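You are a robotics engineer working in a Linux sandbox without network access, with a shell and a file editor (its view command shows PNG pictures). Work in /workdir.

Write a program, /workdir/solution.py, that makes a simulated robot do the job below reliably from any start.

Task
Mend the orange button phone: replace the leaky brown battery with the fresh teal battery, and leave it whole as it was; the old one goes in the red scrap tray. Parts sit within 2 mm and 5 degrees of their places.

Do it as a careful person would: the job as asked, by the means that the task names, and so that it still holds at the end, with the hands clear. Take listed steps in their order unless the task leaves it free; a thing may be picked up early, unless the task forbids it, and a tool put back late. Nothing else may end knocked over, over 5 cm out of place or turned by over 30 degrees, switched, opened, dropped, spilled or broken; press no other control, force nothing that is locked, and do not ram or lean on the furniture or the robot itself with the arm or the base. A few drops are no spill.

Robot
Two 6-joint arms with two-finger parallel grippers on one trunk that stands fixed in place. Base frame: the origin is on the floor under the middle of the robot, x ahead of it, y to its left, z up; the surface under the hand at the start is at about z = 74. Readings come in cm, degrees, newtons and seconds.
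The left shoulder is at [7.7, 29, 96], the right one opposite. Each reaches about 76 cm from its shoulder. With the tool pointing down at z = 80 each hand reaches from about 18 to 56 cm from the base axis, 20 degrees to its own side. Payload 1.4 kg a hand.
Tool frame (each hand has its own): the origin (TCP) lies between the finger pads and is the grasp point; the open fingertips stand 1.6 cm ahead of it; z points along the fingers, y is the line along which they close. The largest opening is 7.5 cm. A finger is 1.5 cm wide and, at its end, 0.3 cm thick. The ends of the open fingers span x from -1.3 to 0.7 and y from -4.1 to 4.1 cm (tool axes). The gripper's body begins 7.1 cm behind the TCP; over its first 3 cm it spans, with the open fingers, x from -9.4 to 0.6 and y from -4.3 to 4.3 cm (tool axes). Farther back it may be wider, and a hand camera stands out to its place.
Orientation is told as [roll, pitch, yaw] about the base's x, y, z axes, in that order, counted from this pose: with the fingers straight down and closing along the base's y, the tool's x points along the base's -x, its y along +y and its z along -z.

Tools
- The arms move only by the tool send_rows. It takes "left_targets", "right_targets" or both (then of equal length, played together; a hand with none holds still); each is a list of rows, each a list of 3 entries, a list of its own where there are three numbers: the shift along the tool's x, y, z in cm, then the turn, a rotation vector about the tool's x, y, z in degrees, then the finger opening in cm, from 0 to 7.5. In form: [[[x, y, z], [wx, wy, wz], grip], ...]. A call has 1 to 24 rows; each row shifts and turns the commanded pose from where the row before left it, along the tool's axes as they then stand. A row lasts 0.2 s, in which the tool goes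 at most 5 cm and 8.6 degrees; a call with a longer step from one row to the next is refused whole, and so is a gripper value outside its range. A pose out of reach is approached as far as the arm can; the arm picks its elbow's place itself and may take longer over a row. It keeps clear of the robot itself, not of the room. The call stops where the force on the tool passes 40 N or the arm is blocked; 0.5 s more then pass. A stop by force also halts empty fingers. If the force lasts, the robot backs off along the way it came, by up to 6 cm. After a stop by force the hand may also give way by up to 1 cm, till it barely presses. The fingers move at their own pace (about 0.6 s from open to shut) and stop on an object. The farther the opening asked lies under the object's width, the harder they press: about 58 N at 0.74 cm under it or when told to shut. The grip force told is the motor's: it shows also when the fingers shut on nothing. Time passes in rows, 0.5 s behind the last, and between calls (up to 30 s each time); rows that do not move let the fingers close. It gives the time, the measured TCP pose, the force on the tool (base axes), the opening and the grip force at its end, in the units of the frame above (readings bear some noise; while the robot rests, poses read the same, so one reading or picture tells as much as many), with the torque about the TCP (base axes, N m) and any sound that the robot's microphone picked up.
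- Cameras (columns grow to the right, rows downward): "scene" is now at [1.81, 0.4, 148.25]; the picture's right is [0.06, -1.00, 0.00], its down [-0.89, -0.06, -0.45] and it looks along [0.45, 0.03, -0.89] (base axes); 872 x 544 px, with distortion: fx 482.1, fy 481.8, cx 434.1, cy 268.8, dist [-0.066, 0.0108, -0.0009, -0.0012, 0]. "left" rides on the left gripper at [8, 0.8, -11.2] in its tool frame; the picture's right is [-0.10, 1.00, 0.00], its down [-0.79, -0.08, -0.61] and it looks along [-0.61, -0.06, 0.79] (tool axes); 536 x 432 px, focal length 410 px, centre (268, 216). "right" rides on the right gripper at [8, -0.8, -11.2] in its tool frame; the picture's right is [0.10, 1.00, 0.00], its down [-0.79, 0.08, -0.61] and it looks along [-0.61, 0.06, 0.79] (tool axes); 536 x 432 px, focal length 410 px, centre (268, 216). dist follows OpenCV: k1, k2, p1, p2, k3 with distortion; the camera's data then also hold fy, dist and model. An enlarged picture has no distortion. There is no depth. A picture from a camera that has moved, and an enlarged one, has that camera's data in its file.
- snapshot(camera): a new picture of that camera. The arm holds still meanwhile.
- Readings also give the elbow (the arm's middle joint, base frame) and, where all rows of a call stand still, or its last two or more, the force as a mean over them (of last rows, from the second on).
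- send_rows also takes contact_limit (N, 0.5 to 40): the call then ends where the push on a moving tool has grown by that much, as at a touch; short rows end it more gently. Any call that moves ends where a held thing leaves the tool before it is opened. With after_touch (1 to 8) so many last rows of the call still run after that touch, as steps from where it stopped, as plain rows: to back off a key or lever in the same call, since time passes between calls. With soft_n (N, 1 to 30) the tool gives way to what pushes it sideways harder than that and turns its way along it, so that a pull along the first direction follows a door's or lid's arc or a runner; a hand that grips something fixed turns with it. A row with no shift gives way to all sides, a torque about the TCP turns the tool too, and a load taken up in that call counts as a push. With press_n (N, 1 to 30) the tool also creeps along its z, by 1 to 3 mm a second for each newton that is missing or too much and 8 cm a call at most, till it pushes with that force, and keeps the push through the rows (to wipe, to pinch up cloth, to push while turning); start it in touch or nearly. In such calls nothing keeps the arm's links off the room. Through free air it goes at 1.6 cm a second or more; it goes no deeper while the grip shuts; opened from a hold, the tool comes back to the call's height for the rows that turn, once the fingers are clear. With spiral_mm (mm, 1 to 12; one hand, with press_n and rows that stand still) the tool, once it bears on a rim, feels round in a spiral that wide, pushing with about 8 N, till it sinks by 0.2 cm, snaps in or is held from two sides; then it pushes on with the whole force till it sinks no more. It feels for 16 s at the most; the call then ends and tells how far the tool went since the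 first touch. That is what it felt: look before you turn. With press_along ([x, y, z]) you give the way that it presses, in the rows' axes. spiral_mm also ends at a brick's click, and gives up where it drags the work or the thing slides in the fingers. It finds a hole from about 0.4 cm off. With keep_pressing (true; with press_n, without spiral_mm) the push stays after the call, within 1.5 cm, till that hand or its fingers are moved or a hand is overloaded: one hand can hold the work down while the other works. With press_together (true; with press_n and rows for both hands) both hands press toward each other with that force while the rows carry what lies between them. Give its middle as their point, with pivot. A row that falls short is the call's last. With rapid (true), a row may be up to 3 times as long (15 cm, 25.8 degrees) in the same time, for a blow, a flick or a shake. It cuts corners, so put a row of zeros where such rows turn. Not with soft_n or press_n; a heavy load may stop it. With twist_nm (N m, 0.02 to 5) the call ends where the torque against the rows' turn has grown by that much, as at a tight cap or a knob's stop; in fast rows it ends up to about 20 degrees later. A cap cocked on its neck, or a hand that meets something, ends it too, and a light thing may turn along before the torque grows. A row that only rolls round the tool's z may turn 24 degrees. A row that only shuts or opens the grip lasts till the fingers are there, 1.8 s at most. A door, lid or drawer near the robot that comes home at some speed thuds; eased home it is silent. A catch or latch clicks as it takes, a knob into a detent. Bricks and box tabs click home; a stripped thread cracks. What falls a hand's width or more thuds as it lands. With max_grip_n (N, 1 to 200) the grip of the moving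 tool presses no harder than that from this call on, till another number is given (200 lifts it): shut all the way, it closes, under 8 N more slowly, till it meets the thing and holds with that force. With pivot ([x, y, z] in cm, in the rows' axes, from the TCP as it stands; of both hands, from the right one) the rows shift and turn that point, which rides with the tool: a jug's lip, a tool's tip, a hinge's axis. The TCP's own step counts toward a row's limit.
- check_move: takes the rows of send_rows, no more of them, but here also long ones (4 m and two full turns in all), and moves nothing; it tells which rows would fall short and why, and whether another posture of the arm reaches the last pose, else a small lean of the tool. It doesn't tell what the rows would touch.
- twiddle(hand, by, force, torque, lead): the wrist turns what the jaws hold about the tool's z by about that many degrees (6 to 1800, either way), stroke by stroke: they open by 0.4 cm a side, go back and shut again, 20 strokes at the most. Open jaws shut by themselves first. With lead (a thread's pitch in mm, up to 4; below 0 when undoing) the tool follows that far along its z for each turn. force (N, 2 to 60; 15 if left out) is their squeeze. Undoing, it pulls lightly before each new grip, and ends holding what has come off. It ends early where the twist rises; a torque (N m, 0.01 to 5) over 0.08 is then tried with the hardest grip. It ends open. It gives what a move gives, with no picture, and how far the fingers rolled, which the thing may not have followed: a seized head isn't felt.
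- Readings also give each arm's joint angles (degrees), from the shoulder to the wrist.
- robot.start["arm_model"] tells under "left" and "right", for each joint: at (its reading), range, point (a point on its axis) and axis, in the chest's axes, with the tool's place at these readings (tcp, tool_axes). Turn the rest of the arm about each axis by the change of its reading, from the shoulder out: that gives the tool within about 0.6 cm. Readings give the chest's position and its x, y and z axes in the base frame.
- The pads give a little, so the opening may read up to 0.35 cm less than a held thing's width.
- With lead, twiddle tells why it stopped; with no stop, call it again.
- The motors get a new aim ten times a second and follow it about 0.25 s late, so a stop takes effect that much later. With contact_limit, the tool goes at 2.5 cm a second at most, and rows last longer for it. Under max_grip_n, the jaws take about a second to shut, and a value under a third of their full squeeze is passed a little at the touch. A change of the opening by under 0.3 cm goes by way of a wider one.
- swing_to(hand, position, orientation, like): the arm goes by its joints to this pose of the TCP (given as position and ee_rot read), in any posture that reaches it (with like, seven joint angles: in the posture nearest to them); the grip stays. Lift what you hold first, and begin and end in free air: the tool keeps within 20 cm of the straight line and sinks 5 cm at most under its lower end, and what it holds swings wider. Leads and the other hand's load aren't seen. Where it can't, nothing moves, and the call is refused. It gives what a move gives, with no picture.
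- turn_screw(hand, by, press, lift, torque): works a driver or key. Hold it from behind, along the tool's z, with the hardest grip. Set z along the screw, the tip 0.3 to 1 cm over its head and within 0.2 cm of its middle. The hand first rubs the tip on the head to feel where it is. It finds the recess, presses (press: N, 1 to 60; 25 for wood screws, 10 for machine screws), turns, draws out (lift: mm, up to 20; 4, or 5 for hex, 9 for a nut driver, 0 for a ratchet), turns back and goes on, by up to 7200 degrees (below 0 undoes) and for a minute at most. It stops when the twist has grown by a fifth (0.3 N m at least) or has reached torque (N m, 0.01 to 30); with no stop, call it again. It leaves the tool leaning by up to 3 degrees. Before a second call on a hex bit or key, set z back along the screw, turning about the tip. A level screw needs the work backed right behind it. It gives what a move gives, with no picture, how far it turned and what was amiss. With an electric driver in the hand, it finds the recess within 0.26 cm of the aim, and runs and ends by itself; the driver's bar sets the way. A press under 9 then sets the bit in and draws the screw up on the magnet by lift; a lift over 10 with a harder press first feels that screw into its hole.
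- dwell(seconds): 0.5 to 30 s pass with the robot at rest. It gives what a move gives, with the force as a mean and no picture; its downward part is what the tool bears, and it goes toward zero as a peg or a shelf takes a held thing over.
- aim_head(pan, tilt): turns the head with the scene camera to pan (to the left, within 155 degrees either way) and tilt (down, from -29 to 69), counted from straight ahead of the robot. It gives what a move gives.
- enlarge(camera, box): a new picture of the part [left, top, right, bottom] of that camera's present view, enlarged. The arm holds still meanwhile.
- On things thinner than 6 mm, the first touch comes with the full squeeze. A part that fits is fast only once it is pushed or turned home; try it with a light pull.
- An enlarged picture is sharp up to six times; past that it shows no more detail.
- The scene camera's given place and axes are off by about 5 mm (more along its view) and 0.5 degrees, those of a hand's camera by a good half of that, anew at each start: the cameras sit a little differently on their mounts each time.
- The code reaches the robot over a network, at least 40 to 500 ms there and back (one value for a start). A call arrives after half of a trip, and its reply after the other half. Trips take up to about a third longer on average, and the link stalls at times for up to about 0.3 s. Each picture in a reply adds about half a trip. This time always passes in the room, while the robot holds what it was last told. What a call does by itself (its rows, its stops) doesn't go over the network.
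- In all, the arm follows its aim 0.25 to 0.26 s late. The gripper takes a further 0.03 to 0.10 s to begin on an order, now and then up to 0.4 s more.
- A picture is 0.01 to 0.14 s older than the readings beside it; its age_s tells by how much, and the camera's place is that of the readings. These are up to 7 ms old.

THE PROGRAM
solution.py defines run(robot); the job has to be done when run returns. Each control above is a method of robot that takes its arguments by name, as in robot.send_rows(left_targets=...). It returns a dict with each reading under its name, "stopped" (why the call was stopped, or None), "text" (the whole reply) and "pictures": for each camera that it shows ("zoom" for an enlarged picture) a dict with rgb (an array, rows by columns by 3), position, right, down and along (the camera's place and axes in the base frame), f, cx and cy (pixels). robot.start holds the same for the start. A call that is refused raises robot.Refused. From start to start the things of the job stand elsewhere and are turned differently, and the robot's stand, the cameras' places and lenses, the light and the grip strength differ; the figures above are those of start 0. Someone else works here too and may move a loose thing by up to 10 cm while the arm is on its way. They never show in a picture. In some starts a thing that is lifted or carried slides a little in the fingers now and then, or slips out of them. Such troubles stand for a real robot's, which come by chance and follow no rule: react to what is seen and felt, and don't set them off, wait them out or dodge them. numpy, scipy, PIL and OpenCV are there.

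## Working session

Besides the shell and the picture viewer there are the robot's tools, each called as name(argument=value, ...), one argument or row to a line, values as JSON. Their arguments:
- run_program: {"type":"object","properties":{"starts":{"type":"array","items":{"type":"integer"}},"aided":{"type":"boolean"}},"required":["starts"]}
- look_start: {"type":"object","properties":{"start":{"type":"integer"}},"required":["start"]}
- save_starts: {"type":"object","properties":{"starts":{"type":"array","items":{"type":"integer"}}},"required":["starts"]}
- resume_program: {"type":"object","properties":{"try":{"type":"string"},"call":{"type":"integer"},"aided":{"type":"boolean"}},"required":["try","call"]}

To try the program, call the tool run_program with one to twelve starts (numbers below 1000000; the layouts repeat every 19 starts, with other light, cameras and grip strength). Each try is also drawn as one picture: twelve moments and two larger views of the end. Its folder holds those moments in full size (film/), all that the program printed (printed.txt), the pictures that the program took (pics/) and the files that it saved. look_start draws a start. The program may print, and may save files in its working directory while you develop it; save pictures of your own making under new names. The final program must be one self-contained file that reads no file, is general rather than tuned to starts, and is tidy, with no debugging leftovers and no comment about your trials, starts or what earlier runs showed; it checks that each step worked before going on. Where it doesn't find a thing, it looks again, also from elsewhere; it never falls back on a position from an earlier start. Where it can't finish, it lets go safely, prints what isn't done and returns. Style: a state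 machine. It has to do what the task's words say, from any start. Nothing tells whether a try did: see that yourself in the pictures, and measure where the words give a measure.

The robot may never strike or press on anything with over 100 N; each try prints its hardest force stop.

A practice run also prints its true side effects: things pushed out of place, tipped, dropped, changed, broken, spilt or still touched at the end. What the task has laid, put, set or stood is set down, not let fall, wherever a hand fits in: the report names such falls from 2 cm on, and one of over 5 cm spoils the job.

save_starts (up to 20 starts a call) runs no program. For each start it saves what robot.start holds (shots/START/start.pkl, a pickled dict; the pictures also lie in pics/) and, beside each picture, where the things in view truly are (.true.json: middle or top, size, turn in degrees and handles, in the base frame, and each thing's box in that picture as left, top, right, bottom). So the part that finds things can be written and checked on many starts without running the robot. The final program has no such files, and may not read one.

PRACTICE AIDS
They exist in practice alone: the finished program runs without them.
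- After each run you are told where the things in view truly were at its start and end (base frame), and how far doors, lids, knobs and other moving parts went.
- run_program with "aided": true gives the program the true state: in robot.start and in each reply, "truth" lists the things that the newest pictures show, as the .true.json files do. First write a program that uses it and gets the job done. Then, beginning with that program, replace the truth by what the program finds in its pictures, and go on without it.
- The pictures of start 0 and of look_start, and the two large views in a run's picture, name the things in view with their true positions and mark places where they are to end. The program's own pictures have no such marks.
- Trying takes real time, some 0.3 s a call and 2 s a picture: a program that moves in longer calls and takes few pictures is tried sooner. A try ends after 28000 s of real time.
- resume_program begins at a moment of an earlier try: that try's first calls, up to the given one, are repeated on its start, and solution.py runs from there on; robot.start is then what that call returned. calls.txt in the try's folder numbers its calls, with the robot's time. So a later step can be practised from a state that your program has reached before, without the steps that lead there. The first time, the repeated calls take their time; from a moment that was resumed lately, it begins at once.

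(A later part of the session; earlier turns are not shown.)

run_program(
  starts=[29,30,31,32,33,34,35,36,37],
  aided=true,
)

```text
start 29: the program ran to its end; ended at 18 s after 14 calls; force stops 0; side effects: none; picture: runs/024_start29/film.png
truly, at the start (base frame, cm): orange button phone middle [39.6, -19.3, 75.3], turned -81.0 degrees; fresh teal battery middle [49.0, -25.5, 75.6], turned -75.0 degrees; orange battery cover middle [37.8, -19.6, 75.7], turned -81.0 degrees; scrap top [38.9, 5.0, 74.4], turned -103.0 degrees; red scrap tray middle [38.9, 5.0, 75.5], turned -103.0 degrees; blue repair pad middle [44.5, -20.3, 74.6], turned -75.0 degrees
truly, at the end (base frame, cm): orange button phone middle [39.6, -19.3, 75.3], turned -81.0 degrees; fresh teal battery middle [49.0, -25.5, 75.6], turned -75.0 degrees; orange battery cover middle [37.8, -19.6, 75.7], turned -81.0 degrees; scrap top [38.9, 5.0, 74.4], turned -103.0 degrees; blue repair pad middle [44.5, -20.3, 74.6], turned -75.0 degrees; red scrap tray middle [38.9, 5.0, 75.5], turned -103.0 degrees
      R t1 move<go<park n3 by [ 3.98 -7.65 -0.78  0.43 -0.06 20.24] -> [24.21, -34.14, 96.97] [-0.3, -0.5, -20.2] F [-1.1, 1.0, -1.0] w 7.48  
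        TRUE orange button phone [39.6, -19.3, 75.3] 9.0 0 [74.6, 76.1]
        TRUE fresh teal battery [49.0, -25.5, 75.6] 15.0 0 [75.3, 75.8]
        TRUE orange battery cover [37.8, -19.6, 75.7] 9.0 0 [75.3, 76.1]
        TRUE red scrap tray [38.9, 5.0, 75.5] -13.0 0 [74.0, 77.0]
        TRUE blue repair pad [44.5, -20.3, 74.6] 15.0 0 [74.0, 75.3]
      R t2 jaws<calibrate<prepare n2 by [0. 0. 0. 0. 0. 0.] -> [24.18, -34.11, 96.97] [-0.2, -0.4, -20.2] F [0.0, -0.1, 0.5] w 7.48  
      L t5 move<go<park n11 by [ -2.55  35.96  -0.91  -0.21  -0.42 -20.28] -> [24.02, 34.03, 97.13] [0.0, -0.5, 19.9] F [-1.5, -1.4, -1.2] w 7.48  
      L t6 jaws<calibrate<prepare n2 by [0. 0. 0. 0. 0. 0.] -> [24.01, 34.05, 97.13] [0.0, -0.5, 19.9] F [-0.6, -0.4, 0.0] w 7.48  
    #3 spot scrap tray [(0.86, array([ 39. ,   5.5, -15. ]))]
    #3 spot closed phone [(0.83, array([ 38.75, -18.75,  10.  ]))]
    #4 recognise closed phone q1.00 [ 39.27 -18.9   75.74   0.38  -0.03   9.14] find<run
    #3 spot fresh battery [(0.84, array([ 48.5, -25. ,  15. ]))]
    #5 recognise fresh battery q0.98 [ 48.92 -25.28  75.18   0.97  -0.05  15.13] find<run
    #3 spot open phone []
    #3 spot cover [(0.76, array([ 37.75, -19.25,  10.  ])), (0.54, array([ 42.5, -18.5,   5. ]))]
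    #6 recognise cover q1.00 [ 37.45 -19.17  75.84   0.87  -1.16   9.55] find<run
    #3 spot old battery [(0.72, array([ 20.25,  15.75, -90.  ])), (0.68, array([ 20.25, -38.5 , -90.  ])), (0.65, array([ 20.25,   3.75, -90.  ]))]
    #7 recognise old battery q0.34 [ 19.98  16.15  75.08   0.46  -0.25 -90.35] find<run
    #8 recognise old battery q0.42 [ 20.47 -39.25  75.17   0.11   1.23  89.56] find<run
    #9 recognise old battery q0.34 [ 20.65   3.58  75.02   0.09   0.04 -90.19] find<run

start 30: the program ran to its end; ended at 14 s after 11 calls; force stops 0; side effects: none; picture: runs/024_start30/film.png
truly, at the start (base frame, cm): orange button phone middle [42.0, -8.7, 75.3], turned -114.0 degrees; fresh teal battery middle [41.6, -16.2, 75.6], turned -105.0 degrees; orange battery cover middle [40.4, -8.0, 75.7], turned -114.0 degrees; scrap top [40.6, 16.3, 74.4], turned -84.0 degrees; red scrap tray middle [40.6, 16.3, 75.5], turned -84.0 degrees; blue repair pad middle [40.3, -9.5, 74.6], turned -105.0 degrees; battery leaflet middle [66.7, -10.3, 87.3], turned -92.0 degrees
truly, at the end (base frame, cm): orange button phone middle [42.0, -8.7, 75.3], turned -114.0 degrees; fresh teal battery middle [41.6, -16.2, 75.6], turned -105.0 degrees; orange battery cover middle [40.4, -8.0, 75.7], turned -114.0 degrees; scrap top [40.6, 16.3, 74.4], turned -84.0 degrees; red scrap tray middle [40.6, 16.3, 75.5], turned -84.0 degrees; blue repair pad middle [40.3, -9.5, 74.6], turned -105.0 degrees
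      R t2 move<go<park n6 by [  8.11 -16.21  -0.83   0.31  -0.26  19.98] -> [24.34, -34.16, 97.3] [-0.2, -0.7, -19.7] F [1.8, 0.0, -0.6] w 7.49  
        TRUE orange button phone [42.0, -8.7, 75.3] -24.0 0 [74.6, 76.1]
        TRUE fresh teal battery [41.6, -16.2, 75.6] -15.0 0 [75.3, 75.8]
        TRUE orange battery cover [40.4, -8.0, 75.7] -24.0 0 [75.3, 76.1]
        TRUE red scrap tray [40.6, 16.3, 75.5] 6.0 0 [74.0, 77.0]
        TRUE blue repair pad [40.3, -9.5, 74.6] -15.0 0 [74.0, 75.3]
      R t3 jaws<calibrate<prepare n2 by [0. 0. 0. 0. 0. 0.] -> [24.34, -34.21, 97.31] [-0.1, -0.7, -19.9] F [1.8, -0.3, -0.5] w 7.49  
      L t5 move<go<park n8 by [  4.09  24.04  -0.81   0.33   0.21 -19.98] -> [24.14, 33.83, 97.07] [-0.1, -0.5, 19.9] F [0.9, 0.2, -0.3] w 7.5  
      L t6 jaws<calibrate<prepare n2 by [0. 0. 0. 0. 0. 0.] -> [24.14, 33.86, 97.07] [-0.1, -0.5, 20.0] F [1.7, 0.0, 0.7] w 7.5  
    #3 spot scrap tray [(0.84, array([40.75, 16.  ,  5.  ]))]
    #3 spot closed phone [(0.89, array([ 41.25,  -9.  , -25.  ])), (0.8, array([ 61.75, -21.75, -10.  ])), (0.59, array([ 63.75,  -0.75, -30.  ]))]
    #4 recognise closed phone q0.97 [ 41.76  -9.29  75.47  -0.46  -0.79 -24.58] find<run
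    #3 spot fresh battery [(0.89, array([ 41.  , -16.75, -15.  ]))]
    #5 recognise fresh battery q0.99 [ 41.32 -16.92  75.3    0.05  -0.01 -14.79] find<run
    #3 spot open phone []
    #3 spot cover [(0.78, array([ 40.25,  -8.5 , -25.  ])), (0.76, array([ 61.  , -21.75, -10.  ])), (0.64, array([ 65.75, -22.75, -15.  ]))]
    #6 recognise cover q0.97 [ 40.16  -8.56  75.39  -1.24  -2.04 -24.64] find<run
    #3 spot old battery []

start 31: the program ran to its end; ended at 16 s after 11 calls; force stops 0; side effects: none; picture: runs/024_start31/film.png
truly, at the start (base frame, cm): orange button phone middle [32.2, -8.9, 75.3], turned -65.0 degrees; fresh teal battery middle [36.8, -15.3, 75.6], turned -53.0 degrees; orange battery cover middle [30.5, -9.6, 75.7], turned -65.0 degrees; scrap top [32.8, 11.9, 74.4], turned -97.0 degrees; red scrap tray middle [32.8, 11.9, 75.5], turned -97.0 degrees; blue repair pad middle [30.6, -12.2, 74.6], turned -53.0 degrees; battery leaflet middle [58.5, -16.9, 87.3], turned -93.0 degrees
truly, at the end (base frame, cm): orange button phone middle [32.2, -8.9, 75.3], turned -65.0 degrees; fresh teal battery middle [36.8, -15.3, 75.6], turned -53.0 degrees; orange battery cover middle [30.5, -9.6, 75.7], turned -65.0 degrees; scrap top [32.8, 11.9, 74.4], turned -97.0 degrees; blue repair pad middle [30.6, -12.2, 74.6], turned -53.0 degrees; red scrap tray middle [32.8, 11.9, 75.5], turned -97.0 degrees; battery leaflet middle [58.5, -16.9, 87.3], turned -93.0 degrees
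      R t2 move<go<park n4 by [  6.19 -11.46  -0.74   0.36  -0.16  20.24] -> [24.35, -33.85, 97.02] [-0.3, -0.4, -20.0] F [2.4, -1.0, 0.6] w 7.52  
        TRUE orange button phone [32.2, -8.9, 75.3] 25.0 0 [74.6, 76.1]
        TRUE fresh teal battery [36.8, -15.3, 75.6] 37.0 0 [75.3, 75.8]
        TRUE orange battery cover [30.5, -9.6, 75.7] 25.0 0 [75.3, 76.1]
        TRUE red scrap tray [32.8, 11.9, 75.5] -7.0 0 [74.0, 77.0]
        TRUE blue repair pad [30.6, -12.2, 74.6] 37.0 0 [74.0, 75.3]
      R t3 jaws<calibrate<prepare n2 by [0. 0. 0. 0. 0. 0.] -> [24.34, -33.85, 97.02] [-0.3, -0.3, -20.0] F [0.7, -0.2, 0.1] w 7.52  
      L t6 move<go<park n8 by [  4.07  25.85  -0.55   1.21  -0.73 -20.09] -> [24.29, 34.03, 97.0] [0.0, -0.4, 20.1] F [1.4, -0.4, 0.7] w 7.51  
      L t7 jaws<calibrate<prepare n2 by [0. 0. 0. 0. 0. 0.] -> [24.28, 34.06, 97.0] [0.0, -0.4, 20.2] F [-0.3, 0.6, 0.0] w 7.51  
    #3 spot scrap tray [(0.83, array([ 33.75,  11.5 , -10.  ]))]
    #3 spot closed phone [(0.8, array([32.  , -9.25, 25.  ])), (0.77, array([ 55.75, -29.25, -15.  ])), (0.6, array([ 56.5 ,  -6.75, -30.  ]))]
    #4 recognise closed phone q0.99 [32.49 -9.33 76.03  0.38 -0.02 24.33] find<run
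    #3 spot fresh battery [(0.89, array([ 37., -16.,  35.]))]
    #5 recognise fresh battery q0.98 [ 37.32 -15.98  75.26   1.88  -0.    37.01] find<run
    #3 spot open phone []
    #3 spot cover [(0.76, array([ 31.25, -10.  ,  25.  ])), (0.75, array([ 58.25, -30.25, -15.  ])), (0.72, array([ 53.25, -28.5 , -15.  ]))]
    #6 recognise cover q0.96 [ 31.77 -10.44  74.05   5.16  -2.01  25.42] find<run
    #3 spot old battery []

start 32: the program ran to its end; ended at 15 s after 11 calls; force stops 0; side effects: none; picture: runs/024_start32/film.png
truly, at the start (base frame, cm): orange button phone middle [43.5, 9.7, 75.3], turned -76.0 degrees; fresh teal battery middle [45.6, -1.4, 75.6], turned -87.0 degrees; orange battery cover middle [41.7, 9.2, 75.7], turned -76.0 degrees; scrap top [23.7, 26.4, 74.4], turned -87.0 degrees; red scrap tray middle [23.7, 26.4, 75.5], turned -87.0 degrees; blue repair pad middle [42.3, 4.7, 74.6], turned -87.0 degrees; battery leaflet middle [67.4, -11.2, 87.3], turned -90.0 degrees
truly, at the end (base frame, cm): orange button phone middle [43.5, 9.7, 75.3], turned -76.0 degrees; fresh teal battery middle [45.6, -1.4, 75.6], turned -87.0 degrees; orange battery cover middle [41.7, 9.2, 75.7], turned -76.0 degrees; scrap top [23.7, 26.4, 74.4], turned -87.0 degrees; red scrap tray middle [23.7, 26.4, 75.5], turned -87.0 degrees; blue repair pad middle [42.3, 4.7, 74.6], turned -87.0 degrees
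      R t3 move<go<park n10 by [ -1.68 -31.33   1.99  -0.27   0.17  20.18] -> [24.1, -34.01, 97.2] [0.0, 0.0, -19.9] F [0.8, 1.0, 1.7] w 7.51  
        TRUE orange button phone [43.5, 9.7, 75.3] 14.0 0 [74.6, 76.1]
        TRUE fresh teal battery [45.6, -1.4, 75.6] 3.0 0 [75.3, 75.8]
        TRUE orange battery cover [41.7, 9.2, 75.7] 14.0 0 [75.3, 76.1]
        TRUE red scrap tray [23.7, 26.4, 75.5] 3.0 0 [74.0, 77.0]
        TRUE blue repair pad [42.3, 4.7, 74.6] 3.0 0 [74.0, 75.3]
      R t4 jaws<calibrate<prepare n2 by [0. 0. 0. 0. 0. 0.] -> [24.07, -34.02, 97.2] [0.0, 0.1, -19.9] F [0.8, 1.0, 0.4] w 7.51  
      L t5 move<go<park n3 by [  7.93   5.52   2.91   0.39  -0.2  -20.24] -> [24.16, 34.01, 97.15] [-0.1, -0.1, 19.9] F [-0.5, 0.0, 1.1] w 7.49  
      L t6 jaws<calibrate<prepare n2 by [0. 0. 0. 0. 0. 0.] -> [24.05, 34.04, 97.08] [0.0, 0.1, 19.9] F [1.6, -0.6, 0.8] w 7.49  
    #3 spot scrap tray [(0.69, array([ 25. ,  25.5, -90. ]))]
    #3 spot closed phone [(0.88, array([42.5 ,  9.25, 15.  ])), (0.77, array([ 62.75, -22.5 , -10.  ])), (0.59, array([ 63.5,  -1.5, -30. ]))]
    #4 recognise closed phone q0.99 [43.3   9.41 75.31  0.06  0.09 14.38] find<run
    #3 spot fresh battery [(0.92, array([45.  , -1.75,  0.  ]))]
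    #5 recognise fresh battery q0.97 [45.5  -1.62 75.07  0.1   0.45  3.02] find<run
    #3 spot open phone []
    #3 spot cover [(0.77, array([45.  ,  9.75, 15.  ])), (0.73, array([ 62.  , -22.25, -10.  ])), (0.61, array([40.25,  8.75, 10.  ]))]
    #6 recognise cover q0.81 [  45.1     9.89   75.21   -0.17    0.1  -165.62] find<run
    #3 spot old battery []

start 33: the program ran to its end; ended at 20 s after 11 calls; force stops 0; side effects: none; picture: runs/024_start33/film.png
truly, at the start (base frame, cm): orange button phone middle [34.5, -15.7, 75.3], turned -84.0 degrees; fresh teal battery middle [39.6, -26.2, 75.6], turned -98.0 degrees; orange battery cover middle [32.8, -15.9, 75.7], turned -84.0 degrees; scrap top [35.6, 10.1, 74.4], turned -84.0 degrees; red scrap tray middle [35.6, 10.1, 75.5], turned -84.0 degrees; blue repair pad middle [37.5, -19.6, 74.6], turned -98.0 degrees; battery leaflet middle [62.9, -25.4, 87.3], turned -88.0 degrees
truly, at the end (base frame, cm): orange button phone middle [34.5, -15.7, 75.3], turned -84.0 degrees; fresh teal battery middle [39.6, -26.2, 75.6], turned -98.0 degrees; orange battery cover middle [32.8, -15.9, 75.7], turned -84.0 degrees; scrap top [35.6, 10.1, 74.4], turned -84.0 degrees; blue repair pad middle [37.5, -19.6, 74.6], turned -98.0 degrees; red scrap tray middle [35.6, 10.1, 75.5], turned -84.0 degrees; battery leaflet middle [62.9, -25.4, 87.3], turned -88.0 degrees
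      R t2 move<go<park n4 by [10.57 -4.78 -0.79  0.33 -0.13 20.64] -> [24.0, -34.18, 97.27] [0.1, -0.5, -19.6] F [1.8, -0.7, 0.8] w 7.51  
        TRUE orange button phone [34.5, -15.7, 75.3] 6.0 0 [74.6, 76.1]
        TRUE fresh teal battery [39.6, -26.2, 75.6] -8.0 0 [75.3, 75.8]
        TRUE orange battery cover [32.8, -15.9, 75.7] 6.0 0 [75.3, 76.1]
        TRUE red scrap tray [35.6, 10.1, 75.5] 6.0 0 [74.0, 77.0]
        TRUE blue repair pad [37.5, -19.6, 74.6] -8.0 0 [74.0, 75.3]
      R t3 jaws<calibrate<prepare n2 by [0. 0. 0. 0. 0. 0.] -> [23.99, -34.18, 97.27] [0.0, -0.4, -19.6] F [1.4, -0.3, -0.5] w 7.51  
      L t7 move<go<park n9 by [ -1.59  31.23  -0.78   0.25   0.27 -20.18] -> [24.18, 33.94, 96.93] [-0.1, -0.6, 20.0] F [0.1, -0.8, -0.3] w 7.5  
      L t8 jaws<calibrate<prepare n2 by [0. 0. 0. 0. 0. 0.] -> [24.17, 33.99, 96.93] [0.0, -0.6, 20.1] F [-0.4, -0.3, -0.3] w 7.5  
    #3 spot scrap tray [(0.95, array([35., 10.,  5.]))]
    #3 spot closed phone [(0.83, array([ 33.25, -15.75,   5.  ])), (0.75, array([ 58.  , -16.25, -35.  ])), (0.71, array([ 57.75, -37.5 , -15.  ]))]
    #4 recognise closed phone q0.99 [ 33.96 -16.05  74.98   0.21  -0.09   6.01] find<run
    #3 spot fresh battery [(0.86, array([ 38.5 , -26.25,  -5.  ]))]
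    #5 recognise fresh battery q0.95 [ 38.91 -26.48  74.99   0.49   0.71  -7.64] find<run
    #3 spot open phone []
    #3 spot cover [(0.77, array([ 32.25, -16.25,   5.  ])), (0.71, array([ 57.25, -15.25, -30.  ])), (0.66, array([ 57. , -37.5, -15. ]))]
    #6 recognise cover q0.93 [ 32.18 -16.26  74.93   1.09  -2.19   6.42] find<run
    #3 spot old battery []

start 34: the program ran to its end; ended at 19 s after 11 calls; force stops 0; side effects: none; picture: runs/024_start34/film.png
truly, at the start (base frame, cm): orange button phone middle [40.7, -4.9, 75.3], turned -104.0 degrees; fresh teal battery middle [39.6, -15.9, 75.6], turned -103.0 degrees; orange battery cover middle [39.0, -4.5, 75.7], turned -104.0 degrees; scrap top [28.8, 18.3, 74.4], turned -67.0 degrees; blue repair pad middle [38.1, -9.1, 74.6], turned -103.0 degrees; red scrap tray middle [28.8, 18.3, 75.5], turned -67.0 degrees; battery leaflet middle [65.6, -21.7, 87.3], turned -88.0 degrees
truly, at the end (base frame, cm): orange button phone middle [40.7, -4.9, 75.3], turned -104.0 degrees; fresh teal battery middle [39.6, -15.9, 75.6], turned -103.0 degrees; orange battery cover middle [39.0, -4.5, 75.7], turned -104.0 degrees; scrap top [28.8, 18.3, 74.4], turned -67.0 degrees; red scrap tray middle [28.8, 18.3, 75.5], turned -67.0 degrees; blue repair pad middle [38.1, -9.1, 74.6], turned -103.0 degrees; battery leaflet middle [65.6, -21.7, 87.3], turned -88.0 degrees
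      R t2 move<go<park n7 by [  3.3  -21.2   -0.81   0.23  -0.35  20.28] -> [24.18, -34.16, 97.24] [0.1, -0.3, -20.0] F [-0.1, 0.0, -0.6] w 7.49  
        TRUE orange button phone [40.7, -4.9, 75.3] -14.0 0 [74.6, 76.1]
        TRUE fresh teal battery [39.6, -15.9, 75.6] -13.0 0 [75.3, 75.8]
        TRUE orange battery cover [39.0, -4.5, 75.7] -14.0 0 [75.3, 76.1]
        TRUE red scrap tray [28.8, 18.3, 75.5] 23.0 0 [74.0, 77.0]
        TRUE blue repair pad [38.1, -9.1, 74.6] -13.0 0 [74.0, 75.3]
      R t3 jaws<calibrate<prepare n2 by [0. 0. 0. 0. 0. 0.] -> [24.18, -34.2, 97.24] [0.1, -0.4, -20.1] F [2.0, 0.8, 0.2] w 7.49  
      L t6 move<go<park n8 by [ -1.66  27.25  -0.73   0.81  -0.06 -20.18] -> [24.03, 34.11, 97.15] [-0.1, -0.4, 20.0] F [-0.7, -0.5, -0.1] w 7.49  
      L t8 jaws<calibrate<prepare n2 by [0. 0. 0. 0. 0. 0.] -> [24.01, 34.14, 97.14] [-0.1, -0.4, 20.0] F [0.8, -0.3, 1.2] w 7.49  
    #3 spot scrap tray [(0.83, array([29.5 , 18.75, 25.  ]))]
    #3 spot closed phone [(0.91, array([ 40.75,  -5.25, -15.  ])), (0.77, array([ 62.5 , -34.25, -15.  ])), (0.59, array([ 62.75, -12.25, -25.  ]))]
    #4 recognise closed phone q0.99 [ 40.97  -5.09  76.29  -0.05  -0.71 -14.71] find<run
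    #3 spot fresh battery [(0.9, array([ 40.  , -16.25, -15.  ]))]
    #5 recognise fresh battery q0.92 [ 40.1  -16.22  75.54   0.16  -0.83 -13.51] find<run
    #3 spot open phone []
    #3 spot cover [(0.77, array([ 39.5 ,  -4.75, -15.  ])), (0.72, array([ 61.5, -34. , -15. ])), (0.65, array([ 44.25,  -5.75, -15.  ]))]
    #6 recognise cover q0.99 [ 39.3   -4.64  76.17  -0.57  -1.87 -14.8 ] find<run
    #3 spot old battery []

start 35: the program ran to its end; ended at 20 s after 11 calls; force stops 0; side effects: none; picture: runs/024_start35/film.png
truly, at the start (base frame, cm): orange button phone middle [38.1, -6.4, 75.3], turned -121.0 degrees; fresh teal battery middle [42.1, -16.7, 75.6], turned -107.0 degrees; orange battery cover middle [36.6, -5.5, 75.7], turned -121.0 degrees; scrap top [45.4, 14.2, 74.4], turned -58.0 degrees; red scrap tray middle [45.4, 14.2, 75.5], turned -58.0 degrees; blue repair pad middle [41.0, -9.9, 74.6], turned -107.0 degrees
truly, at the end (base frame, cm): orange button phone middle [38.1, -6.4, 75.3], turned -121.0 degrees; fresh teal battery middle [42.1, -16.7, 75.6], turned -107.0 degrees; orange battery cover middle [36.6, -5.5, 75.7], turned -121.0 degrees; scrap top [45.4, 14.2, 74.4], turned -58.0 degrees; blue repair pad middle [41.0, -9.9, 74.6], turned -107.0 degrees; red scrap tray middle [45.4, 14.2, 75.5], turned -58.0 degrees
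      R t2 move<go<park n6 by [  2.31 -17.61   1.28   0.52   0.    19.98] -> [24.1, -34.02, 97.0] [-0.1, -0.4, -19.6] F [-0.7, 1.1, 0.0] w 7.49  
        TRUE orange button phone [38.1, -6.4, 75.3] -31.0 0 [74.6, 76.1]
        TRUE fresh teal battery [42.1, -16.7, 75.6] -17.0 0 [75.3, 75.8]
        TRUE orange battery cover [36.6, -5.5, 75.7] -31.0 0 [75.3, 76.1]
        TRUE red scrap tray [45.4, 14.2, 75.5] 32.0 0 [74.0, 77.0]
        TRUE blue repair pad [41.0, -9.9, 74.6] -17.0 0 [74.0, 75.3]
      R t3 jaws<calibrate<prepare n2 by [0. 0. 0. 0. 0. 0.] -> [24.06, -34.02, 97.01] [-0.1, -0.3, -19.7] F [0.8, -0.7, 0.3] w 7.49  
      L t6 move<go<park n7 by [  3.55  23.06  -0.7    0.53  -1.13 -20.18] -> [24.53, 33.93, 97.2] [0.2, -0.5, 20.1] F [1.9, -0.4, 0.3] w 7.49  
      L t8 jaws<calibrate<prepare n2 by [0. 0. 0. 0. 0. 0.] -> [24.44, 33.95, 97.18] [0.2, -0.5, 19.9] F [1.2, -0.8, 1.1] w 7.49  
    #3 spot scrap tray [(0.82, array([45.25, 14.75, 30.  ]))]
    #3 spot closed phone [(0.89, array([ 37.  ,  -6.25, -30.  ])), (0.62, array([ 67.25, -23.  , -15.  ]))]
    #4 recognise closed phone q0.96 [ 37.4   -6.37  75.84  -0.41  -0.98 -31.06] find<run
    #3 spot fresh battery [(0.9, array([ 41.25, -16.75, -20.  ]))]
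    #5 recognise fresh battery q0.98 [ 41.58 -16.85  75.32   0.23  -0.44 -16.7 ] find<run
    #3 spot open phone []
    #3 spot cover [(0.78, array([ 36. ,  -5.5, -30. ])), (0.76, array([ 66.5, -23. , -10. ])), (0.62, array([ 40.25,  -7.75, -30.  ]))]
    #6 recognise cover q0.95 [ 36.01  -5.44  75.52  -2.1   -2.98 -31.44] find<run
    #3 spot old battery []

start 36: the program ran to its end; ended at 15 s after 11 calls; force stops 0; side effects: none; picture: runs/024_start36/film.png
truly, at the start (base frame, cm): orange button phone middle [37.3, -4.2, 75.3], turned -113.0 degrees; fresh teal battery middle [39.4, -13.2, 75.6], turned -122.0 degrees; orange battery cover middle [35.6, -3.5, 75.7], turned -113.0 degrees; scrap top [35.1, 17.3, 74.4], turned -87.0 degrees; red scrap tray middle [35.1, 17.3, 75.5], turned -87.0 degrees; blue repair pad middle [40.2, -6.3, 74.6], turned -122.0 degrees; battery leaflet middle [68.5, -5.6, 87.3], turned -85.0 degrees
truly, at the end (base frame, cm): orange button phone middle [37.3, -4.2, 75.3], turned -113.0 degrees; fresh teal battery middle [39.4, -13.2, 75.6], turned -122.0 degrees; orange battery cover middle [35.6, -3.5, 75.7], turned -113.0 degrees; scrap top [35.1, 17.3, 74.4], turned -87.0 degrees; red scrap tray middle [35.1, 17.3, 75.5], turned -87.0 degrees; blue repair pad middle [40.2, -6.3, 74.6], turned -122.0 degrees
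      R t2 move<go<park n6 by [  3.07 -19.93  -0.81   0.26  -0.25  19.88] -> [24.14, -34.12, 97.11] [0.1, -0.5, -20.0] F [-0.3, 0.2, -0.2] w 7.47  
        TRUE orange button phone [37.3, -4.2, 75.3] -23.0 0 [74.6, 76.1]
        TRUE fresh teal battery [39.4, -13.2, 75.6] -32.0 0 [75.3, 75.8]
        TRUE orange battery cover [35.6, -3.5, 75.7] -23.0 0 [75.3, 76.1]
        TRUE red scrap tray [35.1, 17.3, 75.5] 3.0 0 [74.0, 77.0]
        TRUE blue repair pad [40.2, -6.3, 74.6] -32.0 0 [74.0, 75.3]
      R t3 jaws<calibrate<prepare n2 by [0. 0. 0. 0. 0. 0.] -> [24.13, -34.14, 97.11] [0.0, -0.5, -20.0] F [0.7, 0.8, 0.1] w 7.47  
      L t5 move<go<park n6 by [  3.28  19.94   1.82   0.44   0.11 -20.08] -> [24.06, 34.02, 97.19] [0.0, 0.2, 19.9] F [1.1, 0.5, 0.6] w 7.5  
      L t6 jaws<calibrate<prepare n2 by [0. 0. 0. 0. 0. 0.] -> [24.06, 34.05, 97.18] [0.0, 0.2, 19.8] F [1.2, -0.2, -0.1] w 7.5  
    #3 spot scrap tray [(0.88, array([34.75, 16.75,  0.  ]))]
    #3 spot closed phone [(0.85, array([ 36.25,  -5.  , -25.  ])), (0.73, array([ 64.75, -18.  ,  -5.  ])), (0.64, array([ 64.  ,   3.25, -25.  ]))]
    #4 recognise closed phone q0.93 [ 36.97  -4.98  75.08  -0.53  -1.57 -23.51] find<run
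    #3 spot fresh battery [(0.87, array([ 38.75, -14.  , -30.  ]))]
    #5 recognise fresh battery q0.99 [ 39.23 -14.18  74.7   -0.58  -0.57 -32.38] find<run
    #3 spot open phone []
    #3 spot cover [(0.76, array([ 35.25,  -4.25, -25.  ])), (0.72, array([ 64.25, -17.75,  -5.  ])), (0.58, array([ 63.25,   4.5 , -15.  ]))]
    #6 recognise cover q0.97 [ 35.36  -4.27  74.96  -1.81  -3.29 -23.66] find<run
    #3 spot old battery []

start 37: the program ran to its end; ended at 20 s after 11 calls; force stops 0; side effects: none; picture: runs/024_start37/film.png
truly, at the start (base frame, cm): orange button phone middle [41.6, -17.7, 75.3], turned -97.0 degrees; fresh teal battery middle [41.4, -25.3, 75.6], turned -107.0 degrees; orange battery cover middle [39.8, -17.5, 75.7], turned -97.0 degrees; scrap top [35.8, 15.9, 74.4], turned -72.0 degrees; red scrap tray middle [35.8, 15.9, 75.5], turned -72.0 degrees; blue repair pad middle [40.4, -18.5, 74.6], turned -107.0 degrees; battery leaflet middle [68.1, -9.5, 87.3], turned -94.0 degrees
truly, at the end (base frame, cm): orange button phone middle [41.6, -17.7, 75.3], turned -97.0 degrees; fresh teal battery middle [41.4, -25.3, 75.6], turned -107.0 degrees; orange battery cover middle [39.8, -17.5, 75.7], turned -97.0 degrees; scrap top [35.8, 15.9, 74.4], turned -72.0 degrees; red scrap tray middle [35.8, 15.9, 75.5], turned -72.0 degrees; blue repair pad middle [40.4, -18.5, 74.6], turned -107.0 degrees
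      R t2 move<go<park n4 by [ 4.56 -8.87  3.96  0.33 -0.45 20.34] -> [24.3, -34.34, 97.2] [-0.1, 0.0, -20.3] F [1.7, 0.0, 1.7] w 7.46  
        TRUE orange button phone [41.6, -17.7, 75.3] -7.0 0 [74.6, 76.1]
        TRUE fresh teal battery [41.4, -25.3, 75.6] -17.0 0 [75.3, 75.8]
        TRUE orange battery cover [39.8, -17.5, 75.7] -7.0 0 [75.3, 76.1]
        TRUE red scrap tray [35.8, 15.9, 75.5] 18.0 0 [74.0, 77.0]
        TRUE blue repair pad [40.4, -18.5, 74.6] -17.0 0 [74.0, 75.3]
      R t3 jaws<calibrate<prepare n2 by [0. 0. 0. 0. 0. 0.] -> [24.29, -34.34, 97.2] [-0.1, 0.1, -20.3] F [0.1, 0.5, 0.5] w 7.46  
      L t7 move<go<park n10 by [ -1.95  34.19  -0.85   0.04   0.34 -20.18] -> [24.19, 34.06, 97.02] [-0.2, -0.4, 19.5] F [-0.7, 0.3, 0.1] w 7.48  
      L t8 jaws<calibrate<prepare n2 by [0. 0. 0. 0. 0. 0.] -> [24.13, 34.08, 97.02] [-0.1, -0.2, 19.8] F [-0.3, 0.5, -0.3] w 7.48  
    #3 spot scrap tray [(0.86, array([36.5, 16.5, 20. ]))]
    #3 spot closed phone [(0.87, array([ 41.75, -17.25,  -5.  ])), (0.8, array([ 64.  , -19.75, -10.  ])), (0.58, array([ 66.25,   1.25, -30.  ]))]
    #4 recognise closed phone q0.93 [ 42.98 -17.71  74.35   0.47  -2.35  -5.89] find<run
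    #3 spot fresh battery [(0.88, array([ 41.75, -24.75, -20.  ]))]
    #5 recognise fresh battery q0.94 [ 42.22 -25.05  75.16   0.38  -0.15 -17.14] find<run
    #3 spot open phone []
    #3 spot cover [(0.76, array([ 40.75, -17.25,  -5.  ])), (0.74, array([ 63.25, -19.5 , -10.  ])), (0.6, array([ 45.5, -18. ,  -5. ]))]
    #6 recognise cover q0.95 [ 41.61 -17.61  74.02  -0.12   2.43  -6.7 ] find<run
    #3 spot old battery []
```

```bash
cd /workdir; ls; ls dev src runs; wc -l src/*.py; cat dev/mk.sh dev/ed.py
```

```text
__pycache__
dev
pics
runs
shots
solution.py
src
start0
v
dev:
bundle.py
dbg.py
e1.py
e12.py
e13.py
e14.py
e15.py
e16.py
e17.py
e18.py
e19.py
e2.py
e3.py
e4.py
e5.py
e6.py
e7.py
e8.py
e9.py
ed.py
fing1.py
fing2.py
kin0.py
last.sh
lib0.py
lib1.py
lib2.py
mk.sh
mont.py
ov.py
p1.py
p2.py
t1.py
t10.py
t11.py
t12.py
t13.py
t14.py
t15.py
t16.py
t17.py
t2.py
t3.py
t4.py
t5.py
t6.py
t7.py
t8.py
t9.py
vis0.py

runs:
002_start5
003_start0
004_start0
005_start0
006_start0
007_start0
008_start0
009_start0
010_start0
011_start0
011_start3
011_start5
012_start0
013_start0
014_start0
015_start0
016_start8
017_start8
018_start0
019_start0
019_start23
019_start47
019_start5
020_start0
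020_start23
020_start47
021_start0
022_start0
023_start19
023_start20
023_start21
023_start22
023_start23
023_start24
023_start25
023_start26
023_start27
023_start28
024_start29
024_start30
024_start31
024_start32
024_start33
024_start34
024_start35
024_start36
024_start37

src:
a_vision.py
b_robot.py
c_task.py
  363 src/a_vision.py
  367 src/b_robot.py
  243 src/c_task.py
  973 total
#!/bin/bash
cd /workdir; cat src/a_vision.py src/b_robot.py src/c_task.py "$@" > solution.py; python3 -m py_compile solution.py && wc -l solution.py
class Ed:
    def __init__(s,p): s.p='/workdir/'+p; s.s=open(s.p).read()
    def rep(s,a,b):
        assert s.s.count(a)==1,(s.s.count(a),a); s.s=s.s.replace(a,b); return s
    def span(s,a,b,new):
        assert s.s.count(a)==1,(s.s.count(a),a); i=s.s.index(a); j=s.s.index(b,i) if b else len(s.s); s.s=s.s[:i]+new+s.s[j:]; return s
    def __enter__(s): return s
    def __exit__(s,t,*a):
        if t is None: open(s.p,'w').write(s.s)
```

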